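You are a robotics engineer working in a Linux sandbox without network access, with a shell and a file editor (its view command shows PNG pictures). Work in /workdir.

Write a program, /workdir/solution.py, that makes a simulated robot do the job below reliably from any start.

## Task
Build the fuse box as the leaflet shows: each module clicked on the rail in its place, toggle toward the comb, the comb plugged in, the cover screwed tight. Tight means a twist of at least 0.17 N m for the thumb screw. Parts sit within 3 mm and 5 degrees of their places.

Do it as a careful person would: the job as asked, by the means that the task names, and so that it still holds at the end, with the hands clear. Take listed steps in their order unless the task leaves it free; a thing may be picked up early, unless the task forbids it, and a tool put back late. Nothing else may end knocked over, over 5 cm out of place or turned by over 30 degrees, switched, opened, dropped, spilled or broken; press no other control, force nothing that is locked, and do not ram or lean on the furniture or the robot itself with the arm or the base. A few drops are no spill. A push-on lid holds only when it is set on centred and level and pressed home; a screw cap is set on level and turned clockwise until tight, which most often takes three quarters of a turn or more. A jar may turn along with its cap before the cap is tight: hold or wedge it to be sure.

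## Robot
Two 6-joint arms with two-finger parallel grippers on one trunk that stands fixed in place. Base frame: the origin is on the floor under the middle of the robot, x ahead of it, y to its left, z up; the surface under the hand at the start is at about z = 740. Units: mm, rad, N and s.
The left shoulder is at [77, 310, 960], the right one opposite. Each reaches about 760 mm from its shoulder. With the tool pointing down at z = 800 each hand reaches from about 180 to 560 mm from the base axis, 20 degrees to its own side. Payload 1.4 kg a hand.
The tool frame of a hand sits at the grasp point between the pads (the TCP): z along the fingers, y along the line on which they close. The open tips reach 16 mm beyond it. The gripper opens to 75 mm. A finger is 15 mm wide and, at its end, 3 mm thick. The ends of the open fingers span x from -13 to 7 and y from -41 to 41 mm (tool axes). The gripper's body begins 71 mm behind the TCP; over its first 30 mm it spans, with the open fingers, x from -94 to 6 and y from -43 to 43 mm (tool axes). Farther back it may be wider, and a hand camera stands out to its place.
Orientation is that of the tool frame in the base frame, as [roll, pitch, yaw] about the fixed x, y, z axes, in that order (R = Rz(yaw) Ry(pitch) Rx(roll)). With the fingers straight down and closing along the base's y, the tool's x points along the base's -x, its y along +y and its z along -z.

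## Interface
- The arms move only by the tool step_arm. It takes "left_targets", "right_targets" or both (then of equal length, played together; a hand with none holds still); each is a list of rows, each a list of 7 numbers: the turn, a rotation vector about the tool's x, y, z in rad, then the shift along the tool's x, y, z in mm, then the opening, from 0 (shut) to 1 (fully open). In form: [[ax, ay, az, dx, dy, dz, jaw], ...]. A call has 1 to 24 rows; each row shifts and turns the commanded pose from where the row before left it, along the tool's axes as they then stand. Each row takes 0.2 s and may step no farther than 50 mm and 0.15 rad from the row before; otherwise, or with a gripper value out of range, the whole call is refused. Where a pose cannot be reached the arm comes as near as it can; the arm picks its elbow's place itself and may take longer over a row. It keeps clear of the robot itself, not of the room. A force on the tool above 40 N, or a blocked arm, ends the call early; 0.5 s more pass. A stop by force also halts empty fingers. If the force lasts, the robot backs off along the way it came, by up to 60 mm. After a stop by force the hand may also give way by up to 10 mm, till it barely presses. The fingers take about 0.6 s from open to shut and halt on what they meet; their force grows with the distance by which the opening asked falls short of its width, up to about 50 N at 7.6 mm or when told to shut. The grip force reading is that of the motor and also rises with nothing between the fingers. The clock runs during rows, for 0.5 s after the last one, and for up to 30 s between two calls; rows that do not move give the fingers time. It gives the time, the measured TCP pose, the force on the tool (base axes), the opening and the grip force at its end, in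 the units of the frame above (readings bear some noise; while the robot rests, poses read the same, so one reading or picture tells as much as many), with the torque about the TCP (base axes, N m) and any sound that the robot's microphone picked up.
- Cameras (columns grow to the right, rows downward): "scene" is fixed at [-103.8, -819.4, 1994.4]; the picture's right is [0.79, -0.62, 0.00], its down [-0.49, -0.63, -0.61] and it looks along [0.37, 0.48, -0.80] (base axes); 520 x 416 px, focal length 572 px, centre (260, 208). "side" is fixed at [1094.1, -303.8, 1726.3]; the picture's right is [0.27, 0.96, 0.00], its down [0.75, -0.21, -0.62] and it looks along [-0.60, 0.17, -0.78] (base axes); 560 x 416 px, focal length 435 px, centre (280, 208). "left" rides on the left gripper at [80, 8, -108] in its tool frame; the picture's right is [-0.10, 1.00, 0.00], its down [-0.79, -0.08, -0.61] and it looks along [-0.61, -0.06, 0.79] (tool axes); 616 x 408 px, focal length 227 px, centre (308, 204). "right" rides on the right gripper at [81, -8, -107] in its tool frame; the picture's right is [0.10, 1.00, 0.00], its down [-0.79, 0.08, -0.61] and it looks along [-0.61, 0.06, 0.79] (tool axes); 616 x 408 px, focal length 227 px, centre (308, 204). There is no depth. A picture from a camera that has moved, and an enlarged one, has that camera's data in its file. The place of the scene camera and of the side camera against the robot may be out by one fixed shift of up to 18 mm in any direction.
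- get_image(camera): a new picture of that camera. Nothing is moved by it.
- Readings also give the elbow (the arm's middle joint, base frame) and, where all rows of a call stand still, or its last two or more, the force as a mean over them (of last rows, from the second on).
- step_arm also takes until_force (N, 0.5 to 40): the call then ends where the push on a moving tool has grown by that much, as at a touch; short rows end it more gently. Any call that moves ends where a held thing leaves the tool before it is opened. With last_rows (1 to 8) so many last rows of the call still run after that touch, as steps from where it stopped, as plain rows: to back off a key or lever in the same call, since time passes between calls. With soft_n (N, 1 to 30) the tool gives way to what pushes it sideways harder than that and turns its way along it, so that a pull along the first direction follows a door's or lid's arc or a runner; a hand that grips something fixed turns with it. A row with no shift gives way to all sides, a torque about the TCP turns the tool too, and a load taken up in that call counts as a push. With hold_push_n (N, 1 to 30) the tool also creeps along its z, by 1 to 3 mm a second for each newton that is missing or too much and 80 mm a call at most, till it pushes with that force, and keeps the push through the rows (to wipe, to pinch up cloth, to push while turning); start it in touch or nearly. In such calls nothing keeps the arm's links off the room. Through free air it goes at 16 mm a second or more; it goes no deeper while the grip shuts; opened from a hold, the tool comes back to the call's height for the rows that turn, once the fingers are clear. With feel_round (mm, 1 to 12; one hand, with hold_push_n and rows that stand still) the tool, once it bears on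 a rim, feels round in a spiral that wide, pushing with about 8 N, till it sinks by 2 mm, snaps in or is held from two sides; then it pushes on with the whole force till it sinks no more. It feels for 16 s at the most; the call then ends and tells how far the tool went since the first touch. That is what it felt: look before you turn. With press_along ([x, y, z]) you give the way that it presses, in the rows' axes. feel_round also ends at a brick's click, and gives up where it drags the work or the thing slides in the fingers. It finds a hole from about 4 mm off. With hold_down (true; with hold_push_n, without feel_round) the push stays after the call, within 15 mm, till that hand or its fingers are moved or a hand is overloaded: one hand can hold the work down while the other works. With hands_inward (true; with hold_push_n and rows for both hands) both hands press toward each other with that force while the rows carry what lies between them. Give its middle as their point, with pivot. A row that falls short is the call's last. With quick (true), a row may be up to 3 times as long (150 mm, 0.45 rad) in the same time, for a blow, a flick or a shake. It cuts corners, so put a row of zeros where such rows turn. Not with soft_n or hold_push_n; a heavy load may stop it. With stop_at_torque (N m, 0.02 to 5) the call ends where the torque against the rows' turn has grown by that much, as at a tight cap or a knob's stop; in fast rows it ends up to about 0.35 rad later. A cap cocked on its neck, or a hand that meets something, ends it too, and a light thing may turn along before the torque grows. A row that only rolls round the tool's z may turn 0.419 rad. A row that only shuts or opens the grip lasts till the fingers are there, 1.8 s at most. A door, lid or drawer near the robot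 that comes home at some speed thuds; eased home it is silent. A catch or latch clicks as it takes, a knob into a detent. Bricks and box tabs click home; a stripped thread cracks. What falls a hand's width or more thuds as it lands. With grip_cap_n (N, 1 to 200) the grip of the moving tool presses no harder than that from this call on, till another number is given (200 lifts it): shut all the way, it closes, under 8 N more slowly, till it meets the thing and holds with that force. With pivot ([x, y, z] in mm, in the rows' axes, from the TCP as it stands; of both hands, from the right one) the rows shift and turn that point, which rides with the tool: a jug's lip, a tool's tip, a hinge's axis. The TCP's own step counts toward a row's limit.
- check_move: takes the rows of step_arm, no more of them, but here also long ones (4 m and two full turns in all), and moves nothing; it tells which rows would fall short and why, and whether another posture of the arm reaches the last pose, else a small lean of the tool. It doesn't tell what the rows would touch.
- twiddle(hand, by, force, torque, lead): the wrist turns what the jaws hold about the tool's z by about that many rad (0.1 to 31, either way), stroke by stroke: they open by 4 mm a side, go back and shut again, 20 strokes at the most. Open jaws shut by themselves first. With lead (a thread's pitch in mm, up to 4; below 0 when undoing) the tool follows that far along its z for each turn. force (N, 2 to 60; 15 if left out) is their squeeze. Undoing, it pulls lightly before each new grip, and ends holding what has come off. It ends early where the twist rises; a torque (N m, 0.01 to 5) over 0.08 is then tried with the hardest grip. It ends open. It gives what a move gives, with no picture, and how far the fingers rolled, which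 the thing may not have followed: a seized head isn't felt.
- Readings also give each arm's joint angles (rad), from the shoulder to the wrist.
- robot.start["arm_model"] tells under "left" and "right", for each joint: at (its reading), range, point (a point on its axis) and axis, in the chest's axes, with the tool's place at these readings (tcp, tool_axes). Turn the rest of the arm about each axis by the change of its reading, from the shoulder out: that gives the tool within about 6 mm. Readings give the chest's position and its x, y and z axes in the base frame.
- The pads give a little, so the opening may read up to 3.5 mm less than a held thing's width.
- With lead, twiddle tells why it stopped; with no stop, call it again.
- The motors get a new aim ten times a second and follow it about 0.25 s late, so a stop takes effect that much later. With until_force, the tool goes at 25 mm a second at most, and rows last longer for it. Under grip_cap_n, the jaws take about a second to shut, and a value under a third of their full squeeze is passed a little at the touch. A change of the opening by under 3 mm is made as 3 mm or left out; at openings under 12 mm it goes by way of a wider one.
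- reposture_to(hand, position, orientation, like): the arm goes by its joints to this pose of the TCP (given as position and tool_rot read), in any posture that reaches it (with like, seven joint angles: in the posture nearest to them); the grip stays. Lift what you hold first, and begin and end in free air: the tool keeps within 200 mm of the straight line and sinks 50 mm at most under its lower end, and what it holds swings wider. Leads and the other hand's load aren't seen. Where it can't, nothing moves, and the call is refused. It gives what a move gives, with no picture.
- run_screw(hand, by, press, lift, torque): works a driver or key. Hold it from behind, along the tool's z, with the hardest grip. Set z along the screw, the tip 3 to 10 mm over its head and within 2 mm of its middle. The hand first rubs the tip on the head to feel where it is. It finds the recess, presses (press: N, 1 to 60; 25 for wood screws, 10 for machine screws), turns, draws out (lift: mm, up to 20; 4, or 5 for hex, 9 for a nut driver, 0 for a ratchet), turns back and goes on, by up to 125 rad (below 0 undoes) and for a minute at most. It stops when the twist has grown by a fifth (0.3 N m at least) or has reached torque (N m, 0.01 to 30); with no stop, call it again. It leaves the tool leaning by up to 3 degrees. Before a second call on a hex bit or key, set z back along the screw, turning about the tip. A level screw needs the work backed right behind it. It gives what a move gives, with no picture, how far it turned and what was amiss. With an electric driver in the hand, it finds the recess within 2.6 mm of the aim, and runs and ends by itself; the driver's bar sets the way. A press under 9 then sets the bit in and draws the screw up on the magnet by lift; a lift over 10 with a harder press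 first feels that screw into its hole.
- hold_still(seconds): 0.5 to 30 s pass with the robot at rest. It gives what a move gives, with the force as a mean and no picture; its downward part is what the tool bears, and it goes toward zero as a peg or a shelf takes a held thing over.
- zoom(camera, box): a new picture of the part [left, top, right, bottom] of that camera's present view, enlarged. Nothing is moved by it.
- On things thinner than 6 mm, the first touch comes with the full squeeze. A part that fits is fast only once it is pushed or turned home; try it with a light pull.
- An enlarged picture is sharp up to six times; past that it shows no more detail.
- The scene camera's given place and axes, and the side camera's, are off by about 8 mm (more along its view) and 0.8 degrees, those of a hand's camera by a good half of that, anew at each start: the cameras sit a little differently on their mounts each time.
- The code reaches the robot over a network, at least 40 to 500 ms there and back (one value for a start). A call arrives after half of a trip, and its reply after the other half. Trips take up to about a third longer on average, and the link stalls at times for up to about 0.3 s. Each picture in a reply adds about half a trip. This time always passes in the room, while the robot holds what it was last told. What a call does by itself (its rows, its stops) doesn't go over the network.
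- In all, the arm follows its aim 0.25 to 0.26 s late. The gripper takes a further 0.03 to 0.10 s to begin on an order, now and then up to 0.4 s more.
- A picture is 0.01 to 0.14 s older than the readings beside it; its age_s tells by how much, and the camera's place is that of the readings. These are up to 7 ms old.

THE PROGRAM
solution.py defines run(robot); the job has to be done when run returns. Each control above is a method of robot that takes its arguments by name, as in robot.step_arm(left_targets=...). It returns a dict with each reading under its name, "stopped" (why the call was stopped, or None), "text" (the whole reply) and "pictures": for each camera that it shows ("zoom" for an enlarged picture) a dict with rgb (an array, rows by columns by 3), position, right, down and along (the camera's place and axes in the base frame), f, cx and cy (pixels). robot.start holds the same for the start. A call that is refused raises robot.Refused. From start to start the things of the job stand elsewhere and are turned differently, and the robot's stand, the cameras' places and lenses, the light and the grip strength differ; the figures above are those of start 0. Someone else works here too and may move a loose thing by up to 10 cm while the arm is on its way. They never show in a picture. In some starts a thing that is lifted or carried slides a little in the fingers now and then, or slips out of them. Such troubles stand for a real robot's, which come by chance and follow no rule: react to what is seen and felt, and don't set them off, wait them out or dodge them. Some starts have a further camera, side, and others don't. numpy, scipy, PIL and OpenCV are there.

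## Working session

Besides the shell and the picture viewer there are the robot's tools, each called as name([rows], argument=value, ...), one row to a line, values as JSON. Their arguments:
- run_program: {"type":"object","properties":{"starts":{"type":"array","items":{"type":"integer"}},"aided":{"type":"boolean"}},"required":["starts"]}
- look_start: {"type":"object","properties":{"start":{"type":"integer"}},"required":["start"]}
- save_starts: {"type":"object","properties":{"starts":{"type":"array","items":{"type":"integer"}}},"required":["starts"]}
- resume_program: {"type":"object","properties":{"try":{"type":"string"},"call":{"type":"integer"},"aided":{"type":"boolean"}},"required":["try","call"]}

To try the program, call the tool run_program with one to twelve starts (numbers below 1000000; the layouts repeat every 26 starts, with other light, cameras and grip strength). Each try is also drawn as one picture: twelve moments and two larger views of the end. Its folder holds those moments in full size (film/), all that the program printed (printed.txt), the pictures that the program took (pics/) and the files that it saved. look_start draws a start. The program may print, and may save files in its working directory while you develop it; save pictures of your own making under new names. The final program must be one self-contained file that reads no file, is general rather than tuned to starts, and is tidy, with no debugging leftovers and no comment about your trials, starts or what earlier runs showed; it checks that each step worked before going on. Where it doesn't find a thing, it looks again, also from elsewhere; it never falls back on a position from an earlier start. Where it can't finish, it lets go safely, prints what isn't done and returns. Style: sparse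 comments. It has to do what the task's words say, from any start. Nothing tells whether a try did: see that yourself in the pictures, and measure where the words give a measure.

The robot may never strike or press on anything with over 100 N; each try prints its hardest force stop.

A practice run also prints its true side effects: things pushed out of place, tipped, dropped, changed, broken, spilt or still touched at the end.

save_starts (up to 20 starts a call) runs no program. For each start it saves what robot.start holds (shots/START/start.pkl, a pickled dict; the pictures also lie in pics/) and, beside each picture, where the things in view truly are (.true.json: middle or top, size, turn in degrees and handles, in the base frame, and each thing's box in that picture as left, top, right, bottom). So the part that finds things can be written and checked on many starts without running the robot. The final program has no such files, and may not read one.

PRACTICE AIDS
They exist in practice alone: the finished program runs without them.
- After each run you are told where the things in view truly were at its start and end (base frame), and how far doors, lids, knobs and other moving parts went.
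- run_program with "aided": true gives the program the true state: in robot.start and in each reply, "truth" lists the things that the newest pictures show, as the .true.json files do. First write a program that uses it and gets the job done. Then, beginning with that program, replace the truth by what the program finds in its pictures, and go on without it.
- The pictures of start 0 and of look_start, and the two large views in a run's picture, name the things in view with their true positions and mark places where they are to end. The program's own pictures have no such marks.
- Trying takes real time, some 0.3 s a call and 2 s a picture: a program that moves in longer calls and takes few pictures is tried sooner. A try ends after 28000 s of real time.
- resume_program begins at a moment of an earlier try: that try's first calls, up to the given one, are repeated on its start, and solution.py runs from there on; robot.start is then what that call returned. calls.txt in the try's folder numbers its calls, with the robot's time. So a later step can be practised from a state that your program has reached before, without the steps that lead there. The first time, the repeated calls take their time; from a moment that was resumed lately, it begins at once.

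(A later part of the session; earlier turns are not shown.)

```bash
cd /workdir/w/src; cat c_models.py d_fit.py
```

```text
from b_shape import *

# ---------------------------------------------------------------- the things of the job
# Each is modelled as it sits in the finished box: x along the rail, y toward the bars, z up.

BASE, FLOOR, SEAT, RAIL_Y, RAIL_TOP, PITCH = 17.4, 22.0, 23.0, -12.0, 29.5, 18.0
WALL_TOP, POST_X, POST_TOP, LID = 43.7, 110.0, 89.5, 91.2
SOCKET_X, SOCKET_Y, SOCKET_TOP = 46.0, 58.0, 30.2
SHOULDER, NOSE, PIN_Y, PIN, PIN_HOLE = 50.0, 72.0, -32.0, 9.6, 8.0
COVER_TOP, RIB_TOP, RIBS_Y = 54.5, 72.5, (-59.0, 35.0)
BOARD, SHAFT = 12.0, 14.0
RATINGS = ("orange", "blue", "blue", "yellow", "yellow", "red")


def box_shape():
    s = [block(149.8, 105, (0, BASE), "wood"), block(126.8, 81.8, (BASE, FLOOR), "white", plain=True),
         block(84.7, span(RAIL_Y, 34.6), (FLOOR, RAIL_TOP), "steel")]
    s += frame((-130, 130), (-85, 85), (-126.8, 126.8), (-81.8, 81.8), (BASE, WALL_TOP), "white")
    for e, colour in ((-1, "blue"), (1, "green")):
        inner = span(e * SOCKET_X, 70.6), span(SOCKET_Y, 12.4)
        s += [drum((e * POST_X, 0, FLOOR), (e * POST_X, 0, POST_TOP), 8.2, "white"), spot((e * POST_X, 0, POST_TOP), Z, 2.9, "any"),
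              block(span(e * 76.3, 7.6), span(RAIL_Y, 30), (RAIL_TOP, 43.6), "black"),
              block(*inner, (FLOOR - 0.5, FLOOR + 0.1), colour, flat=True, plain=True)]
        s += frame(span(e * SOCKET_X, 77), span(SOCKET_Y, 18.7), *inner, (FLOOR, SOCKET_TOP), "white")
    s += [label(span((k - 1.5) * PITCH, 16.8), span(38.5, 15), FLOOR + 0.4, c) for k, c in enumerate(RATINGS)]
    s += [label(span(k * PITCH, 0.8), span(RAIL_Y, 33.6), RAIL_TOP, "black") for k in range(-2, 4)]
    return Shape(s)


def module_shape(width, colour):
    w, hole = width / 2, (width - 17.5) / 2
    return Shape([block(w, 41, (7.4, SHOULDER), "white"), block(w, (-41, -17.9), (0, 7.4), "white"),
                  block(w, (17.9, 41), (0, 7.4), "white"), block(w - 0.2, 22.4, (SHOULDER, NOSE), colour),
                  block(w - 3.4, (-14.2, -7.5), (NOSE, 79.2), "black"), label(w - 1.8, (-17, 1), NOSE, "black"),
                  spot((hole, PIN_Y, SHOULDER), Z, 3.1, "black"), spot((hole, -PIN_Y, SHOULDER), Z, 3.0, "steel")])


def bar_shape(colour):
    s = [block(35, 5.95, (0, 28), colour)]
    for x in (np.arange(6) - 2.5) * 11.1:
        s += [spot((x, 0, 28), Z, 3.0, "any")] + [spot((x, e * 5.95, 18.6), e * Y, 2.5, "black") for e in (-1, 1)]
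    return Shape(s)


def comb_shape():
    pins = [drum((k * PITCH, 0, 0.2), (k * PITCH, 0, PIN), 1.7, "copper") for k in range(-3, 4)]
    return Shape([block(60.8, (-14.2, 3.8), (PIN, 12), "copper"), block(60.8, (-14.2, -7.6), (12, 24), "black")] + pins)


def cover_shape():
    s = frame((-134, 134), (-89, 89), (-131, 131), (-86, 86), (0, COVER_TOP), "white")
    s += frame((-131, 131), (-86, 86), (-72.9, 72.9), span(RAIL_Y, 46.6), (COVER_TOP - 2.4, COVER_TOP), "white")
    s += [block(73.5, span(y, 6.2), (COVER_TOP, RIB_TOP), "white") for y in RIBS_Y]
    s += [spot((e * POST_X, 0, COVER_TOP), Z, 3.2, "black") for e in (-1, 1)]
    sign = [(-100, 47.5), (-70, 47.5), (-85, 73.3)]
    s.append(Solid([(x, y, COVER_TOP + z) for x, y in sign for z in (-0.6, 0.04)], "yellow", flat=True))
    return Shape(s)


BOX, COMB, COVER = box_shape(), comb_shape(), cover_shape()
WINDOW = block(73, span(RAIL_Y, 47), (COVER_TOP - 3, COVER_TOP), "any").corners
MODULE = module_shape(35.4, "white")
BREAKERS = {colour: module_shape(17.5, colour) for colour in RATINGS}
BARS = {colour: bar_shape(colour) for colour in ("blue", "green")}
SCREW = Shape([Solid(np.vstack([ring(r) + z * Z for z, r in ((18, 11.9), (19.1, 12.8), (28.9, 12.8), (30, 11.9))]), "black"),
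               drum((0, 0, SHAFT), (0, 0, 18), 5.8, "black"), drum((0, 0, 0), (0, 0, SHAFT), 2.0, "steel")])

BREAKER_BOARD = Shape([block(105, 145, (0, BOARD), "wood")] + [block(span(x, 4), span(22, 70), (12, 18), "wood") for x in (-76.5, -34)])
COVER_BOARD = Shape([block(140, 145, (0, BOARD), "wood"), block((-97, -85), (3, 133), (12, 28), "wood")]
                    + [drum((-100, y, 12), (-100, y, 28), 8, "wood") for y in (-60, -120)]
                    + [block((-107, -103), span(y, 12), (12, 24), "wood") for y in (37, 91)])

FINGER_LEVELS = ((16, 4.5, -3, 0.4, 2.6), (14, 6.5, -5.2, 0, 2.9), (-13.3, 6.9, -30.3, 0.7, 7.5),
                 (-45, 6.6, -60, 2.9, 21), (-63, 7, -93, 3, 23))
FINGERS = {}


def fingers(width, wider=None):
    """Both fingers at an opening, or all the room that they take between two openings, in the tool frame."""
    key = shut, wide = round(width * 2) / 4, round(min(75, width if wider is None else wider) * 2) / 4
    if key not in FINGERS:
        rings = [[(x, y, z) for x in (front, back) for y in (inner + shut, outer + max(shut, wide))]
                 for z, front, back, inner, outer in FINGER_LEVELS]
        FINGERS[key] = Shape([Solid(np.array(a + b) * [1, e, 1], "black") for a, b in zip(rings, rings[1:]) for e in (-1, 1)])
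    return FINGERS[key]


PALM = Shape([block((-94, 9), 52, (-84, -58), "black"), drum((-44, 0, -84), (-44, 0, -200), 34, "black")])
HAND = Shape(PALM.solids + [block((0, 104), 30, (-140, -100), "black")])
FOREARM = Shape([drum((0, 0, -20), (0, 0, 275), 48, "white")])
WRIST = Shape([drum((0, 0, -20), (0, 0, 90), 46, "black")])
BACKDROP = Shape([block((785, 900), 1200, (TABLE, 1300), "any")])
TRUNK = Shape([block((-100, 182), 432, (780, 880), "black"), block((-100, 60), 70, (880, 1600), "black")]
              + [block((0, 135), span(y, 130), (880, 1030), "black") for y in (-300, 300)])
from b_shape import *

# ---------------------------------------------------------------- pictures and model fitting

class Guess:
    """A pose under estimation, with its prior. Without a spread it is held fixed."""

    def __init__(self, T, mm=None, deg=None, about=(0, 0, 0), start=None):
        self.T, self.prior, self.about = (T if start is None else start).copy(), T.copy(), np.array(about, float)
        self.weight = None
        if mm is not None:
            spread = np.concatenate([np.broadcast_to(mm, 3), np.broadcast_to(deg, 3) * DEG])
            self.weight = np.diag(1 / spread ** 2)

    def centre(self):
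        return apply(self.T, self.about)

    def offset(self):
        return np.concatenate([self.centre() - apply(self.prior, self.about), rotvec(self.T[:3, :3] @ self.prior[:3, :3].T)])

    def nudge(self, d):
        self.T = shift(*d[:3]) @ turn(d[3:], self.centre()) @ self.T


def camera_pose(picture):
    R = np.column_stack([picture["right"], picture["down"], picture["along"]]).astype(float)
    u, _, vt = np.linalg.svd(R)
    return pose(picture["position"], u @ vt)


def find_blobs(image, paint):
    u, v, top = chroma(image)
    if paint in ("black", "white"):
        small = cv2.resize(image, None, fx=0.25, fy=0.25, interpolation=cv2.INTER_AREA).clip(0, 255).astype(np.uint8)
        around = cv2.resize(cv2.medianBlur(small, 41), image.shape[1::-1]).astype(np.float32) + 10
        if paint == "black":
            masks = [(top < share * around.max(axis=2)) & (v < tint) for share, tint in ((0.6, 0.12), (0.8, 0.02))]
        else:
            masks = [(image[..., 2] > share * around[..., 2]) & (np.hypot(u, v) < 0.13) for share in (1.0, 1.3)]
    else:
        pu, pv = PAINTS[paint][:2]
        size = math.hypot(pu, pv)
        share, off = (u * pu + v * pv) / size ** 2, np.abs(u * pv - v * pu) / size
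        masks = [(share > least) & (off < 0.04 + 0.14 * share) & (top > 45) for least in (0.55, 0.75)]
    found = []
    for mask in masks:
        mask = cv2.morphologyEx(mask.astype(np.uint8), cv2.MORPH_CLOSE, np.ones((3, 3)))
        _, _, stats, middles = cv2.connectedComponentsWithStats(cv2.morphologyEx(mask, cv2.MORPH_OPEN, np.ones((2, 2))))
        found += [(2 * middle, 4.0 * area) for middle, area in zip(middles[1:], stats[1:, 4]) if area > 10]
    return found


class View:
    """A picture with the estimate of the pose that it was taken from."""

    def __init__(self, picture, eye, gains=1.0):
        self.f, self.c = float(picture["f"]), np.array([picture["cx"], picture["cy"]]) - 0.5
        self.rgb = np.asarray(picture["rgb"])
        self.size = np.array(self.rgb.shape[1::-1])
        self.eye, self.riders = eye, []
        self.balance(gains)

    def balance(self, gains):
        self.gains, self._levels, self._blobs = np.float32(gains), [], {}

    def blobs(self, paint):
        """Patches of a paint: the middle and the area of each, in pixels."""
        if paint not in self._blobs:
            self._blobs[paint] = find_blobs(self.level(1).astype(np.float32), paint)
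        return self._blobs[paint]

    def level(self, k):
        if not self._levels:
            raw = self.rgb.astype(np.float32)
            glare = np.clip((raw.min(axis=2, keepdims=True) - 215) / 30, 0, 1)
            raw *= self.gains + glare * (1 - self.gains)
            self._levels.append(cv2.convertScaleAbs(cv2.GaussianBlur(raw, (0, 0), 0.6)))
        while len(self._levels) <= k:
            self._levels.append(cv2.pyrDown(self._levels[-1]))
        return self._levels[k]

    def sample(self, uv, k=0):
        flat = (uv / 2 ** k).reshape(len(uv), -1, 2).astype(np.float32)
        out = cv2.remap(self.level(k), flat, None, cv2.INTER_LINEAR, borderMode=cv2.BORDER_REPLICATE)
        return out.reshape(*uv.shape[:-1], 3).astype(np.float32)

    def pixels(self, local):
        return local[..., :2] / np.maximum(local[..., 2:], 1e-3) * self.f + self.c

    def project(self, points):
        return self.pixels(apply(inv(self.eye.T), points))

    def rays(self, uv):
        uv = np.asarray(uv, float)
        return np.concatenate([(uv - self.c) / self.f, np.ones((*uv.shape[:-1], 1))], axis=-1)

    def on_level(self, uv, height):
        d = self.rays(uv) @ self.eye.T[:3, :3].T
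        return self.eye.T[:3, 3] + d * (height - self.eye.T[2, 3]) / np.minimum(d[..., 2:], -1e-3)

    def scale(self, point):
        """Pixels per mm at a point."""
        return self.f / max(apply(inv(self.eye.T), point)[2], 40.0)

    def inside(self, uv, border=3):
        return np.all((uv > border) & (uv < self.size - 1 - border), axis=-1)

    def hidden(self, local, others):
        """Which points (camera frame) lie behind other shapes."""
        out = np.zeros(len(local), bool)
        if not len(local):
            return out
        C = inv(self.eye.T)
        directions = local / np.linalg.norm(local, axis=1, keepdims=True)
        for shape, T, swell in self.riders + [(s, C @ T, w) for s, T, w in others]:
            middle = apply(T, shape.middle)
            reach, radius = np.linalg.norm(middle), shape.radius + 2 * swell
            near = ~out
            if reach > radius:
                near &= directions @ middle > math.sqrt(reach ** 2 - radius ** 2)
            if near.any():
                back = inv(T)
                out[near] = shape.bulk.cast(back[:3, 3], local[near] @ back[:3, :3].T, swell) > 1
        return out


class Outline:
    """The points of a shape's edges that a view should show, with the paints on both sides."""

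    def __init__(self, view, shape, T, others=(), k=0, most=260):
        M = inv(view.eye.T) @ T
        back = inv(M)
        eye = back[:3, 3]
        a, b, n1, n2 = np.moveaxis(shape.edges, 1, 0)
        front1, front2 = np.sum((eye - a) * n1, axis=1) > 0, np.sum((eye - a) * n2, axis=1) > 0
        smooth = np.sum(n1 * n2, axis=1) > 0.7
        index = np.flatnonzero(np.where(smooth, front1 ^ front2, front1 | front2))
        a, b = a[index], b[index]
        depth = np.maximum(apply(M, (a + b) / 2)[:, 2], 90)
        length = np.linalg.norm((b - a) @ M[:2, :3].T, axis=1) * view.f / depth
        ends = np.cumsum(length)
        at = np.arange(0.5, ends[-1], max(3.0 * 2 ** k, ends[-1] / (30 * most)))
        which = np.searchsorted(ends, at)
        share = 1 - (ends[which] - at) / length[which]
        points = a[which] + share[:, None] * (b - a)[which]
        local = apply(M, points)
        framed = np.flatnonzero((local[:, 2] > 30) & view.inside(view.pixels(local)))
        self.count = 0
        if not len(framed):
            return
        for budget in (int(2.2 * most), 8 * most):
            keep = framed[np.linspace(0, len(framed) - 1, min(len(framed), budget)).astype(int)]
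            keep = keep[shape.cast(eye, points[keep] - eye) < 1 + 0.35 / local[keep, 2]]
            facing = len(keep)
            keep = keep[~view.hidden(local[keep], others)]
            if len(keep) > most / 2 or budget >= len(framed):
                break
        if not len(keep):
            return
        uv = view.pixels(local[keep])
        along = view.pixels(local[keep] + 1e-3 * (b - a)[which[keep]] @ M[:3, :3].T) - uv
        normal = along[:, ::-1] * [1, -1] / (np.linalg.norm(along, axis=1, keepdims=True) + 1e-12)
        side = 2.0 * 2 ** k * normal
        _, paint, faces = shape.cast(eye, view.rays(np.vstack([uv - side, uv + side])) @ back[:3, :3].T, faces=True)
        paint, faces = paint.reshape(2, -1), faces.reshape(2, -1, 3)
        same = paint[0] == paint[1]
        good = ~same | ((np.sum(faces[0] * faces[1], axis=1) < 0.75) & (paint[0] >= 0))
        self.shown = len(keep) / facing
        keep = keep[good]
        self.count = len(keep)
        self.points, self.uv, self.normal, self.paint = points[keep], uv[good], normal[good], paint[:, good]
        self.edge, self.share = index[which[keep]], share[keep]
        lit = (faces[1] - faces[0])[good] @ T[2, :3]
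        self.lighter = np.where(same[good] & (np.abs(lit) > 0.6), np.sign(lit), 0)
        black = (self.paint == PAINT["black"]).astype(int)
        self.lighter = np.where(same[good], self.lighter, black[0] - black[1])

    def measure(self, view, k, reach):
        """Edges found along each normal: their offsets in pixels and how well each fits."""
        step = 2 ** k
        s = np.arange(-reach - 2, reach + 3) * step
        line = self.uv[:, None] + s[None, :, None] * self.normal[:, None]
        along = 1.3 * step * (self.normal[:, ::-1] * [1, -1])[:, None]
        before, on, after = view.sample(line - along, k), view.sample(line, k), view.sample(line + along, k)
        colour = (before + on + after) / 3
        rise = colour[:, 2:] - colour[:, :-2]
        noise = 5 + 0.045 * colour[:, 1:-1].mean(axis=2)
        across = np.sqrt(np.mean(rise ** 2, axis=2) + 2 * np.var(rise, axis=2))
        lengthwise = np.sqrt(np.mean((after - before)[:, 2:-2] ** 2, axis=2))
        left, mid, right = across[:, :-2], across[:, 1:-1], across[:, 2:]
        self.offsets = s[2:-2] + step * np.clip(0.5 * (left - right) / np.minimum(left - 2 * mid + right, -1e-3), -0.5, 0.5)
        fit = ((mid >= left) & (mid > right)) * mid ** 2 / (mid ** 2 + noise[:, 1:-1] ** 2 + 2 * lengthwise ** 2)
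        fit *= np.where(rise[:, 1:-1].sum(axis=2) * self.lighter[:, None] < 0, 0.35, 1.0)
        sides = colour[:, :-4], colour[:, 4:]
        for own, other in ((0, 1), (1, 0)):
            paint = np.where(self.paint[own] < 0, ANY, self.paint[own])[:, None]
            fit *= 0.2 + 0.8 * likeness(sides[own], paint)
            tinted = (self.paint[other] != self.paint[own])[:, None] & (PAINT_TABLE[paint, 2] > 0)
            fit *= np.where(tinted, 1 - 0.5 * likeness(sides[other], paint), 1.0)
        self.fits = fit * view.inside(line[:, 2:-2], 1)

    def score(self, width=1.2):
        return float(np.max(self.fits * np.exp(-0.5 * (self.offsets / width) ** 2), axis=1).mean())


def edge_slopes(view, outline, world):
    """Change of each edge offset (pixels) with a shift of its point in the base frame."""
    local = apply(inv(view.eye.T), world)
    n = outline.normal
    slope = np.column_stack([n, -np.sum(n * local[:, :2], axis=1) / local[:, 2]]) * view.f / local[:, 2:]
    return slope @ view.eye.T[:3, :3].T


def fit(sights, mm, least=0.0):
    """Adjusts the poses of shapes and cameras so that model edges meet picture edges.

    sights: (view, shape, guess, shapes in the way); mm: how far off the edges may be at first."""
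    free = list({id(g): g for view, _, guess, _ in sights for g in (guess, view.eye) if g.weight is not None}.values())
    column = {id(g): slice(6 * i, 6 * i + 6) for i, g in enumerate(free)}
    scales = [view.scale(apply(guess.T, shape.middle)) for view, shape, guess, _ in sights]
    information = np.zeros((6 * len(free),) * 2)
    while True:
        last = mm * max(scales) < 3.5 or mm <= least
        terms = []
        for (view, shape, guess, others), scale in zip(sights, scales):
            pixels = max(mm * scale, 2.0)
            k = int(np.clip(math.ceil(math.log2(pixels / 9)), 0, 2))
            outline = Outline(view, shape, guess.T, others, k, 260 + 4 * len(shape.solids))
            if outline.count < 4:
                continue
            outline.measure(view, k, min(14, math.ceil(pixels / 2 ** k) + 1))
            world = apply(guess.T, outline.points)
            slope = edge_slopes(view, outline, world)
            J = np.zeros((outline.count, 6 * len(free)))
            for g, sign in ((guess, 1), (view.eye, -1)):
                if g.weight is not None:
                    J[:, column[id(g)]] = sign * np.hstack([slope, np.cross(world - g.centre(), slope)])
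            terms.append((outline, J, pixels, 2 ** k))
        prior, pull = np.zeros_like(information), np.zeros(6 * len(free))
        for g in free:
            prior[column[id(g)], column[id(g)]] = g.weight
            pull[column[id(g)]] = -g.weight @ g.offset()
        d = np.zeros(6 * len(free))
        for share in (0.6, 0.6, 0.45, 0.45, 0.33, 0.33, 0.25, 0.25):
            information, target = prior.copy(), pull.copy()
            for outline, J, pixels, step in terms:
                width = max(share * pixels, 0.6 * step)
                w = outline.fits * np.exp(-0.5 * ((outline.offsets - (J @ d)[:, None]) / width) ** 2)
                total = w.sum(axis=1) + 1e-9
                weight = total / (total + 0.2) / (2 * width + 0.3) ** 2
                information += J.T @ (J * weight[:, None])
                target += J.T @ (weight * (w * outline.offsets).sum(axis=1) / total)
            d = np.linalg.solve(information, target)
        for g in free:
            g.nudge(d[column[id(g)]])
        if last:
            break
        mm *= 0.45
    if free:
        covariance = np.linalg.inv(information)
        for g in free:
            g.covariance = covariance[column[id(g)], column[id(g)]]


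def agreement(view, shape, T, others=()):
    """How well a view shows a shape at a pose (0 to 1), and on how many edge points that rests."""
    outline = Outline(view, shape, T, others)
    if outline.count < 6:
        return 0.0, 0
    outline.measure(view, 0, 3)
    return outline.score(max(1.1, 0.35 * view.scale(apply(T, shape.middle)))), outline.count


class Finder:
    """Slides shapes over a picture, to find poses that are too far off for fitting."""

    BINS = 8

    def __init__(self, view, shape, middle, mm):
        scale = view.scale(middle)
        self.view, self.shape, self.mm = view, shape, mm
        self.k = k = int(np.clip(round(math.log2(scale * np.clip(max(shape.radius / 24, mm / 25), 0.9, 4.5))), 0, 3))
        image, pad = view.level(k), (1.5 * shape.radius + mm) * scale / 2 ** k + 8
        centre, size = view.project(middle) / 2 ** k, np.array(image.shape[1::-1])
        self.corner = np.clip(centre - pad, 0, size - 8).astype(int)
        (left, top), (right, bottom) = self.corner, np.clip(centre + pad, self.corner + 8, size).astype(int)
        self.image = image[top:bottom, left:right].astype(np.float32)
        gx, gy = cv2.Sobel(self.image, -1, 1, 0, scale=0.25), cv2.Sobel(self.image, -1, 0, 1, scale=0.25)
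        xx, yy, xy = (gx * gx).mean(axis=2), (gy * gy).mean(axis=2), (gx * gy).mean(axis=2)
        power = xx + yy + (8 + 0.06 * self.image.mean(axis=2)) ** 2
        self.edges = []
        for a in np.arange(self.BINS) * math.pi / self.BINS:
            c, s = math.cos(a), math.sin(a)
            response = ((c * c * xx + s * s * yy + 2 * c * s * xy) / power) ** 3
            self.edges.append(cv2.GaussianBlur(response.astype(np.float32), (0, 0), 0.9))
        self.paints = {}

    def paint_map(self, paint):
        if paint not in self.paints:
            self.paints[paint] = likeness(self.image, np.array(paint)).astype(np.float32)
        return self.paints[paint]

    @staticmethod
    def gather(image, uv, reach, blank):
        """Sum of an image over points, for every shift within reach."""
        low, high = uv.min(axis=0) - reach, uv.max(axis=0) + reach + 1
        M = np.float32([[1, 0, -low[0]], [0, 1, -low[1]]])
        part = cv2.warpAffine(image, M, tuple(int(v) for v in high - low), flags=cv2.INTER_NEAREST, borderValue=blank)
        windows = np.lib.stride_tricks.sliding_window_view(part, (2 * reach + 1,) * 2)
        at = uv - low - reach
        return windows[at[:, 1], at[:, 0]].sum(axis=0)

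    def slide(self, T, others=()):
        """The best score for shifts of a pose on its level, and the pose that gives it."""
        view, shape, step = self.view, self.shape, 2 ** self.k
        outline = Outline(view, shape, T, others, self.k, most=130)
        if outline.count < 8:
            return 0.0, T
        middle = apply(T, shape.middle)
        reach = int(min(60, self.mm * view.scale(middle) / step + 1))
        uv = outline.uv / step - self.corner
        bins = np.round(np.arctan2(outline.normal[:, 1], outline.normal[:, 0]) / math.pi * self.BINS).astype(int) % self.BINS
        cells = np.round(uv).astype(int)
        edges = sum(self.gather(self.edges[b], cells[bins == b], reach, 0.15) for b in np.unique(bins)) / outline.count
        paints = outline.paint.ravel()
        sides = np.round(np.vstack([uv - 2 * outline.normal, uv + 2 * outline.normal])).astype(int)
        opposite = outline.paint[::-1].ravel()
        colour, total = 0.0, 1e-9
        for paint in np.unique(paints[(paints >= 0) & (paints != ANY)]):
            own, beside = paints == paint, (opposite == paint) & (paints < 0)
            weight = math.sqrt(own.sum())
            agree = self.gather(self.paint_map(paint), sides[own], reach, 0.3) / own.sum()
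            if beside.any():
                agree = agree - 0.5 * self.gather(self.paint_map(paint), sides[beside], reach, 0.3) / own.sum()
            colour, total = colour + weight * agree, total + weight
        score = edges * (0.25 + np.maximum(colour / total, 0))
        row, col = np.unravel_index(score.argmax(), score.shape)
        moved = view.on_level(view.project(middle) + (np.array([col, row]) - reach) * step, middle[2])
        return float(score[row, col]), shift(*moved - middle) @ T
```

```bash
cd /workdir/w/src; cat h_job.py
```

```text
from g_plan import *

# ---------------------------------------------------------------- moving parts about

class Handler:
    """Finds parts, and picks them up, sets them down and passes them from hand to hand."""

    GRIP, NARROW = 48.0, 4.0
    SCANS = ((-25, 270, 1000, 0, 45), (-5, 310, 1090, 20, 45), (30, 410, 1030, 15, 45), (-5, 380, 1040, 15, -45))
    MORE_SCANS = ((35, 300, 1030, 0, -30), (-45, 330, 1040, 10, -40), (-30, 450, 1020, 25, 0), (10, 470, 1020, 25, 0), (0, 220, 1030, 0, 0))

    def __init__(self, robot):
        self.scene = Scene(robot)
        self.planner = Planner(self.scene)
        self.arms = self.scene.arms

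    def other(self, arm):
        return self.arms[arm is self.arms[0]]

    def holder(self, thing):
        return next((arm for arm in self.arms if arm.part is thing), None)

    def check_hold(self, arm):
        """A part that slips may be gone, or may still hang on by a thinner piece."""
        if arm.part and arm.width < max(arm.held_width - 2.5, 0.4 * arm.held_width):
            thing = arm.part
            thing.lose(arm.T @ arm.grasp)
            arm.grasp, arm.pinch, arm.held_width = shift(*-17 * arm.T[2, :3]) @ arm.grasp, None, arm.width
            if arm.width < 1.5:
                arm.part = None
            raise Trouble(f"the {thing.name} slipped in the fingers")

    def travel(self, arm, T, jaw=None, exact=False):
        arm.jaw = arm.jaw if jaw is None else jaw
        path = self.planner.route(arm, arm.kin.reach(T, arm.offset))
        if path is None:
            raise Trouble("found no free way")
        stop = arm.follow(path)
        self.check_hold(arm)
        if stop:
            raise Trouble("the arm was stopped on its way")
        if exact:
            arm.resync(arm.aim)

    def slide(self, arm, T, mm=12.0):
        stop = arm.slide(T, mm)
        self.check_hold(arm)
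        if stop:
            raise Trouble("the arm was stopped")

    def creep(self, arm, T, mm=5.0):
        """A straight move close to things, in legs too short for the hand to press hard on one."""
        start = arm.T
        legs = math.ceil(gap(start, T)[0] / 17 + 1e-6)
        for k in range(1, legs + 1):
            leg, way = blend(start, T, k / legs), unit(T[:3, 3] - start[:3, 3])
            for _ in range(2):
                self.slide(arm, leg, mm)
                behind = (arm.nearest(leg)[:3, 3] - arm.T[:3, 3]) @ way
                if not 9 < behind < 14:
                    break
            if behind > 9:
                print("blocked", behind, arm.force)
                arm.slide(shift(*-12 * way) @ arm.T, mm)
                raise Trouble("something was in the way")

    def park(self, arm):
        T = pointing((240, arm.sign * 480, 1020), arm.sign * 45, 5, 0)
        if gap(arm.T, T)[0] > 40:
            self.travel(arm, T)

    @staticmethod
    def vantage(arm, point, roll, distance, tilt=0):
        """A tool pose from which the hand camera looks at a point."""
        for tilt in range(tilt, 60, 2):
            T = pointing((0, 0, 0), heading(point - arm.kin.points[0]) / DEG, tilt, roll * arm.sign)
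            T[:3, 3] = point - T[:3, :3] @ (unit((-0.35, 0, 1)) * distance + arm.mount[:3, 3])
            if arm.kin.inverse(T, arm.offset)[1] > 0.1:
                return T
        return pointing(arm.kin.points[0] + 260 * unit((point - arm.kin.points[0]) * [1, 1, 0]) + 110 * Z,
                        heading(point - arm.kin.points[0]) / DEG, 0, roll * arm.sign)

    def scans(self, places, arms=None):
        views = []
        for arm in arms or self.arms:
            self.park(self.other(arm))
            for facing, r, z, tilt, roll in places:
                p = arm.kin.points[0] * [1, 1, 0] + rot(Z * facing * arm.sign * DEG) @ (r, 0, z)
                self.travel(arm, pointing(p, facing * arm.sign, tilt, roll * arm.sign), self.NARROW)
                views.append(arm.scan())
        return views

    def survey(self):
        scene = self.scene
        for arm in self.arms:
            arm.resync(arm.motors)
            arm.find_mount()
        views, close = self.scans(self.SCANS), []
        scene.detect_box(views)
        if scene.box.T is None:
            views += self.scans(self.MORE_SCANS)
            scene.detect_box(views)
        if scene.box.T is None:
            raise Trouble("the box was not found")
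        for arm in self.arms[::-1]:
            self.park(self.other(arm))
            for roll, distance, tilt in ((-60, 280, 15), (0, 460, 20), (55, 280, 22)):
                self.travel(arm, self.vantage(arm, scene.box.middle, roll, distance, tilt))
                close.append(arm.look(apply(scene.box.T, BOX.corners), 45))
        scene.calibrate(close + views)
        scene.balance(close + views)
        scene.detect_all(views)
        if any(thing.T is None for thing in scene.parts):
            views += self.scans(self.MORE_SCANS)
            scene.calibrate(views)
            scene.detect_all(views)

    def free_arm(self, point):
        arm = self.arms[int(point[1] < 0)]
        return self.other(arm) if arm.part else arm

    def missing(self):
        return [t for t in self.scene.parts if self.scene.place_of(t) is None]

    def find(self, thing):
        """Looks for a part around where it last was, and then everywhere. Also checks on its neighbours."""
        scene, views = self.scene, []
        if thing.T is not None:
            thing.lose(thing.T)
        if thing.last is not None:
            near = np.append(thing.last[:2], scene.ground(thing.last[None]) + 15)
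            arm = self.free_arm(near)
            self.park(self.other(arm))
            for roll, distance in ((0, 340), (65, 330), (-65, 330)):
                self.travel(arm, self.vantage(arm, near, roll, distance), self.NARROW)
                views.append(arm.scan())
                scene.recheck(views[-1], near)
                thing.T = None
                if scene.detect(views, thing) > 0.38 and not self.missing():
                    return
            for lost in [thing] + [t for t in self.missing() if t is not thing and t.last is not None]:
                if lost is thing or scene.detect(views, lost) < 0.38:
                    scene.rummage(views, lost)
        for places in (self.SCANS, self.MORE_SCANS):
            if thing.T is None:
                views += self.scans(places)
                if scene.detect(views, thing) < 0.3 and thing.last is not None:
                    scene.rummage(views, thing)
        if thing.T is None:
            raise Trouble(f"the {thing.name} was not found")

    def view_of(self, arm, thing, border=12.0):
        return arm.look(apply(self.scene.place_of(thing), thing.shape.corners), border, 1.6 if thing.shape is SCREW else 4)

    def has_room(self, arm, thing, G, width):
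        grounded = copy.copy(thing)
        self.scene.put_on_ground(grounded)
        obstacles = self.planner.obstacles(arm, [thing], alone=True)
        return np.isfinite(self.planner.fits(arm, grounded.T @ G, width, obstacles, arm.jaw - width, tight=0.2))

    def pick(self, thing, step):
        """Picks a part up. Returns False, with the part untouched, where it does not lie as the step assumed."""
        scene, arm, table = self.scene, step.arm, self.planner.grasps(thing)
        planned, G, width = thing.T, inv(thing.T) @ step.tool, table.width[step.pinch]
        self.park(self.other(arm))
        obstacles = self.planner.obstacles(arm)
        before = max((shift(z=up) @ step.tool @ shift(z=up - 75) for up in (0, 15, 30)),
                     key=lambda T: clearance(self.planner.limbs(arm, arm.kin.reach(T, arm.offset)), obstacles, 10))
        self.travel(arm, before, self.planner.opening(step.tool, width, 16, (thing.shape, thing.T)), True)
        for border, mm, back in ((35, 25, 30), (12, 5, 26)):
            view = self.view_of(arm, thing, border)
            if border > 12:
                scene.track_around(view, thing)
            if scene.track(view, thing, mm) < 0.3:
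                self.slide(arm, shift(z=40) @ arm.T @ shift(z=-20))
                self.find(thing)
                return False
            thing.T = min((thing.T @ S for S in thing.spins), key=lambda T: gap(T, planned)[1])
            if thing.shape is SCREW:
                thing.T[:3, :3] = swing(planned[:3, 2], thing.T[:3, 2]) @ planned[:3, :3]
            far, angle = gap(thing.T @ G, step.tool)
            if far > 14 or angle > 12 * DEG or not self.has_room(arm, thing, G, width):
                return False
            if border > 12:
                self.slide(arm, thing.T @ G @ shift(z=-back))
        goal = arm.nearest(thing.T @ G)
        fine = min(1.2, (arm.jaw - width) / 7)
        arm.settle(goal @ shift(z=-26), fine, 3, 1.5)
        self.creep(arm, goal @ shift(z=-10), 6)
        arm.settle(goal @ shift(z=-10), fine, 2, 1.5, tries=2)
        self.creep(arm, goal, 4)
        arm.settle(goal, 1.2, 1.2, 1.5, tries=2)
        print("at grasp", pose_error(goal, arm.T) * [1, 1, 1, 57, 57, 57])
        self.close(arm, thing, step.pinch, thing.T)
        self.slide(arm, shift(z=15) @ arm.T, 5)
        self.slide(arm, shift(z=45) @ arm.T)
        self.see_grip(arm)
        return True

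    def close(self, arm, thing, pinch, T):
        """Shuts the fingers on a part at a pose, and takes the part to have lined up with them."""
        table, jaw = self.planner.grasps(thing), arm.jaw
        if arm.grip(0, grip_cap_n=self.GRIP):
            arm.grip(0)
        print("closed", thing.name, arm.width, "of", table.width[pinch])
        if not max(0.8, table.width[pinch] - 4.5) < arm.width < table.width[pinch] + 7:
            arm.grip(jaw if arm.width > 3 else self.NARROW)
            self.slide(arm, arm.T @ shift(z=-45))
            raise Trouble(f"the fingers missed the {thing.name}")
        M, point = inv(arm.T) @ T, table.point[pinch]
        M = turn(rotvec(swing(M[:3, :3] @ table.G[pinch, :3, 1], Y)), apply(M, point)) @ M
        arm.part, arm.pinch, arm.held_width, arm.grasp = thing, pinch, arm.width, shift(y=-apply(M, point)[1]) @ M

    def see_grip(self, arm):
        """Looks at the held part. Returns False if it proves to be the other way round."""
        thing, view = arm.part, self.view_of(arm, arm.part, 15)
        self.scene.see_held(view)
        if not thing.is_reversed(view, arm.T @ arm.grasp):
            return True
        arm.grasp = arm.grasp @ thing.twin
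        table = self.planner.grasps(thing)
        off = np.array([gap(G, inv(arm.grasp)) for G in table.G]) @ (1, 60)
        arm.pinch = int(np.argmin(off + 10 * np.abs(table.width - table.width[arm.pinch])))
        self.scene.see_held(view)
        return False

    def lower(self, arm, goal, beyond):
        """Goes down to a tool pose and on until something bears the hand."""
        arm.settle(shift(z=7) @ goal, 0.8, 2, 1, tries=3)
        for depth in np.arange(0, beyond + 1, 3.5):
            arm.follow(arm.line(shift(z=-depth) @ goal, 2.5, start=shift(z=min(7, 3.5 - depth) if depth else 7) @ goal), free=False)
            if arm.T[2, 3] - goal[2, 3] > 3.5 - depth:
                break

    def release(self, arm, wider=14.0, back=45.0):
        thing = arm.part
        arm.relax()
        thing.T, arm.part = arm.T @ arm.grasp, None
        arm.grip(min(75, arm.held_width + 0.5 + wider))
        arm.send([arm.aim], still=1)
        self.slide(arm, arm.T @ shift(z=-18), 5)
        if back > 18:
            self.slide(arm, arm.T @ shift(z=18 - back))

    def put_down(self, arm):
        """Gets rid of a part that is held in a way that leads nowhere."""
        thing, tool = arm.part, self.planner.landing(arm)
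        if tool is None:
            raise Trouble(f"found no place to put the {thing.name} down")
        print("put down", thing.name, tool[:3, 3], tilt_of(tool))
        if np.linalg.norm((tool - arm.T)[:2, 3]) > 8 or gap(tool, arm.T)[1] > 10 * DEG:
            self.park(self.other(arm))
            self.travel(arm, shift(z=35) @ tool)
        if arm.T[2, 3] > tool[2, 3] + 14:
            self.slide(arm, shift(z=14) @ tool, 8)
        self.lower(arm, shift(z=5) @ tool, 18)
        self.release(arm)
        thing.lose(thing.T)

    def set_down(self, step):
        arm, thing = step.arm, step.arm.part
        self.park(self.other(arm))
        self.travel(arm, shift(z=35) @ step.end @ inv(arm.grasp), exact=True)
        if not self.see_grip(arm):
            return False
        goal = step.end @ inv(arm.grasp)
        self.creep(arm, shift(z=9) @ goal, 8)
        self.lower(arm, goal, 18)
        print("set down", thing.name, pose_error(goal, arm.T) * [1, 1, 1, 57, 57, 57])
        self.release(arm)
        if self.scene.track(self.view_of(arm, thing, 30), thing, 10) < 0.3:
            self.find(thing)
        return True

    def hand_over(self, step, after):
        scene, giver, taker, thing = self.scene, step.arm, after.arm, step.arm.part
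        table = self.planner.grasps(thing)
        self.park(taker)
        self.travel(giver, step.end @ inv(giver.grasp))
        if not self.see_grip(giver):
            return
        T, G = giver.T @ giver.grasp, table.G[after.pinch]
        near = [(thing.shape, T), (fingers(giver.width), giver.T), (HAND, giver.T)]
        jaw = max(np.minimum(75, table.width[after.pinch] + np.array([14, 20, 26])),
                  key=lambda jaw: clearance([(fingers(jaw), T @ G @ shift(z=-back)) for back in (0, 15)], near, 14))
        self.travel(taker, T @ G @ shift(z=-65), float(jaw), True)
        for mm, back in ((14, 28), (4, 24)):
            shown = [np.vstack([apply(part, thing.shape.corners), apply(hand, fingers(taker.width).corners[:32])])
                     for part, hand in ((T, taker.T), (giver.T @ giver.grasp, giver.T @ giver.grasp @ inv(T) @ taker.T))]
            score, T = scene.see_offered(taker.look(shown[0], mm + 10), giver.look(shown[1], mm + 10), T, mm)
            if score < 0.25:
                self.slide(taker, taker.T @ shift(z=-40))
                raise Trouble(f"the {thing.name} was not seen in the other hand")
            self.slide(taker, T @ G @ shift(z=-back), 8)
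        taker.settle(T @ G @ shift(z=-24), 1, 1, 1.2)
        self.creep(taker, T @ G, 4)
        taker.settle(T @ G, 0.8, 0.8, 1.2, tries=3)
        self.close(taker, thing, after.pinch, T)
        self.release(giver, 8)
        self.check_hold(taker)
        self.see_grip(taker)
        self.park(giver)

    def unblock(self, thing):
        """Moves away a part that leaves no room to take hold of another. Returns whether there was one."""
        planner = self.planner
        blockers = [t for t in self.scene.parts if t is not thing and t.T is not None and not (t.seated or t.fast)]
        far = {t: clearance([(t.shape, t.T)], [(thing.shape, thing.T)], 280) for t in blockers}
        blockers = sorted((t for t in blockers if far[t] < 280), key=far.get)
        steps = planner.chain(thing, without=blockers)
        if steps is None:
            return False
        for spared in blockers[::-1]:
            fewer = [t for t in blockers if t is not spared]
            blockers, steps = (fewer, other) if (other := planner.chain(thing, without=fewer)) else (blockers, steps)
        arm, tool = steps[0].arm, steps[0].tool
        hand = [body for back in (0, 75) for body in planner.limbs(arm, arm.kin.reach(tool @ shift(z=-back), arm.offset))]
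        zone = [(shape, T, 0) for shape, T in hand + [(Shape([block(110, 110, (-60, 200), "any")]), pose(thing.middle))]]
        for blocker in blockers:
            if planner.chain(blocker, zone):
                print("unblock", blocker.name, [t.name for t in blockers])
                self.bring(blocker, zone)
                return True
        return False

    def swap(self, thing):
        """Exchanges a part for a loose one of the same kind, if there is one."""
        for twin in self.scene.parts:
            if twin is not thing and twin.shape is thing.shape and twin.T is not None and not (twin.seated or twin.fast):
                thing.T, twin.T, thing.shunned, twin.shunned = twin.T, thing.T, twin.shunned, thing.shunned
                return True
        return False

    def look_closely(self, thing):
        arm = self.free_arm(thing.middle)
        self.park(self.other(arm))
        self.travel(arm, self.vantage(arm, thing.middle, 0, 200 + thing.shape.radius), 30)
        view = self.view_of(arm, thing, 60)
        self.scene.track_around(view, thing)
        if self.scene.track(view, thing, 20) < 0.3:
            self.find(thing)

    def bring(self, thing, keep_clear=None):
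        """Gets a part into a grip in which it can be fitted, or sets it down out of the way. Returns the last step."""
        remedies = [self.look_closely] + [self.swap] * (keep_clear is None)
        for _ in range(14):
            if thing.T is None and not self.holder(thing):
                self.find(thing)
            steps = self.planner.chain(thing, keep_clear, thing.shunned)
            print("chain", thing.name, steps and [f"{s.arm.name} {self.planner.grasps(thing).width[s.pinch]} {s.kind}" for s in steps])
            if steps is None and self.holder(thing):
                self.put_down(self.holder(thing))
                continue
            if steps is None:
                if remedies:
                    remedies.pop(0)(thing)
                elif not self.unblock(thing):
                    if self.planner.bold:
                        raise Trouble(f"found no way to handle the {thing.name}")
                    self.planner.bold = True
                continue
            step = steps[0]
            if not self.holder(thing):
                thing.shunned.append((step.arm, step.pinch))
                if self.pick(thing, step):
                    self.planner.bold = False
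                thing.shunned.pop()
            elif step.kind == "air":
                self.hand_over(step, steps[1])
            elif step.kind == "fit":
                return step
            elif self.set_down(step) and len(steps) == 1:
                return step
        raise Trouble(f"could not get a good grip on the {thing.name}")


# ---------------------------------------------------------------- bringing the box within reach

class Mover(Handler):
    WALL = np.array([0, -83.5, 35.0])
    station = None

    def corridor(self, station):
        return [(BOX, blend(self.scene.box.T, station, t), 0) for t in np.linspace(0.15, 1, 8)]

    def blockers(self, station):
        return [t for t in self.scene.things[1:] if t.T is not None and not t.seated
                and clearance([(t.shape, t.T)], self.corridor(station)) < (8 if t in self.scene.boards else 12)]

    def choose_station(self):
        """The place for the box within reach of both hands that needs the least cleared away."""
        def cost(station):
            blockers = self.blockers(station)
            return (sum(100 if t in self.scene.boards else 3 if t in self.scene.screws else 2 for t in blockers)
                    + abs(station[1, 3] - 20) / 25 + abs(station[0, 3] - 335) / 15)
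        return min((pose((x, y, TABLE), rot(-Z * math.pi / 2)) for x in (335, 350, 365) for y in range(-40, 71, 10)), key=cost)

    def hold_on_box(self, station):
        """An arm and a grasp on the box's near wall, and the way that it can draw the box."""
        planner, box = self.planner, self.scene.box
        obstacles = planner.obstacles(self.arms[0], [box], alone=True)
        for share in (1.0, 0.75, 0.5, 0.3):
            way, options = [blend(box.T, station, t) for t in np.linspace(0, share, 5)], []
            for arm, tilt, lean, flip in itertools.product(self.arms, range(-45, 46, 5), (0, 5, 10, 15, 20), (1, -1)):
                G = turn(Y * tilt * DEG, self.WALL) @ turn(X * lean * DEG, self.WALL) @ tool_pose(self.WALL + 9 * Z, -Z, Y * flip)
                options.append((planner.strain(arm, np.array(way) @ G, TABLE + 17).max() + abs(tilt) / 30 + lean / 6, arm, G))
            for cost, arm, G in sorted(options, key=lambda o: o[0]):
                if cost < np.inf and all(planner.fits(arm, T @ G, 3, obstacles, 24) < np.inf for T in way[::-1]):
                    return arm, G, way
        raise Trouble("found no way to take hold of the box")

    def drag_box(self, station):
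        scene, box = self.scene, self.scene.box
        arm, G, way = self.hold_on_box(station)
        self.park(self.other(arm))
        self.travel(arm, box.T @ G @ shift(z=-70), 27)
        seen = scene.see_box(arm.look(), 12)
        if seen is None or gap(seen, way[0])[0] > 20:
            return
        self.slide(arm, seen @ G @ shift(z=-25))
        arm.settle(seen @ G @ shift(z=-25), 2, 3, 2)
        self.creep(arm, seen @ G, 6)
        arm.grip(0, grip_cap_n=35)
        print("box wall", arm.width)
        for T in way[1:]:
            if arm.follow(arm.line(T @ G, 15), free=False):
                break
        box.T = levelled(arm.T @ inv(G))
        scene.calibration.forget_box()
        arm.relax()
        arm.grip(27)
        self.slide(arm, arm.T @ shift(z=-40))
        self.slide(arm, shift(z=70) @ arm.T, 20)
        scene.see_box(arm.look(), 25)

    def station_box(self):
        """Draws the box to where the hands can work on it from straight above."""
        scene = self.scene
        if self.station is not None and gap(scene.box.T, self.station)[0] < 40 and gap(scene.box.T, self.station)[1] < 12 * DEG:
            return
        station = self.station = self.choose_station()
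        for _ in range(12):
            far, angle = gap(scene.box.T, station)
            print("box at", scene.box.T[:2, 3], heading(scene.box.T[:3, 0]) / DEG, "station", station[:2, 3])
            if far < 20 and angle < 6 * DEG:
                return
            blockers = [t for t in self.blockers(station) if t in scene.parts]
            if blockers:
                self.bring(blockers[0], self.corridor(station))
            else:
                self.drag_box(station)
        raise Trouble("the box could not be drawn near")
```

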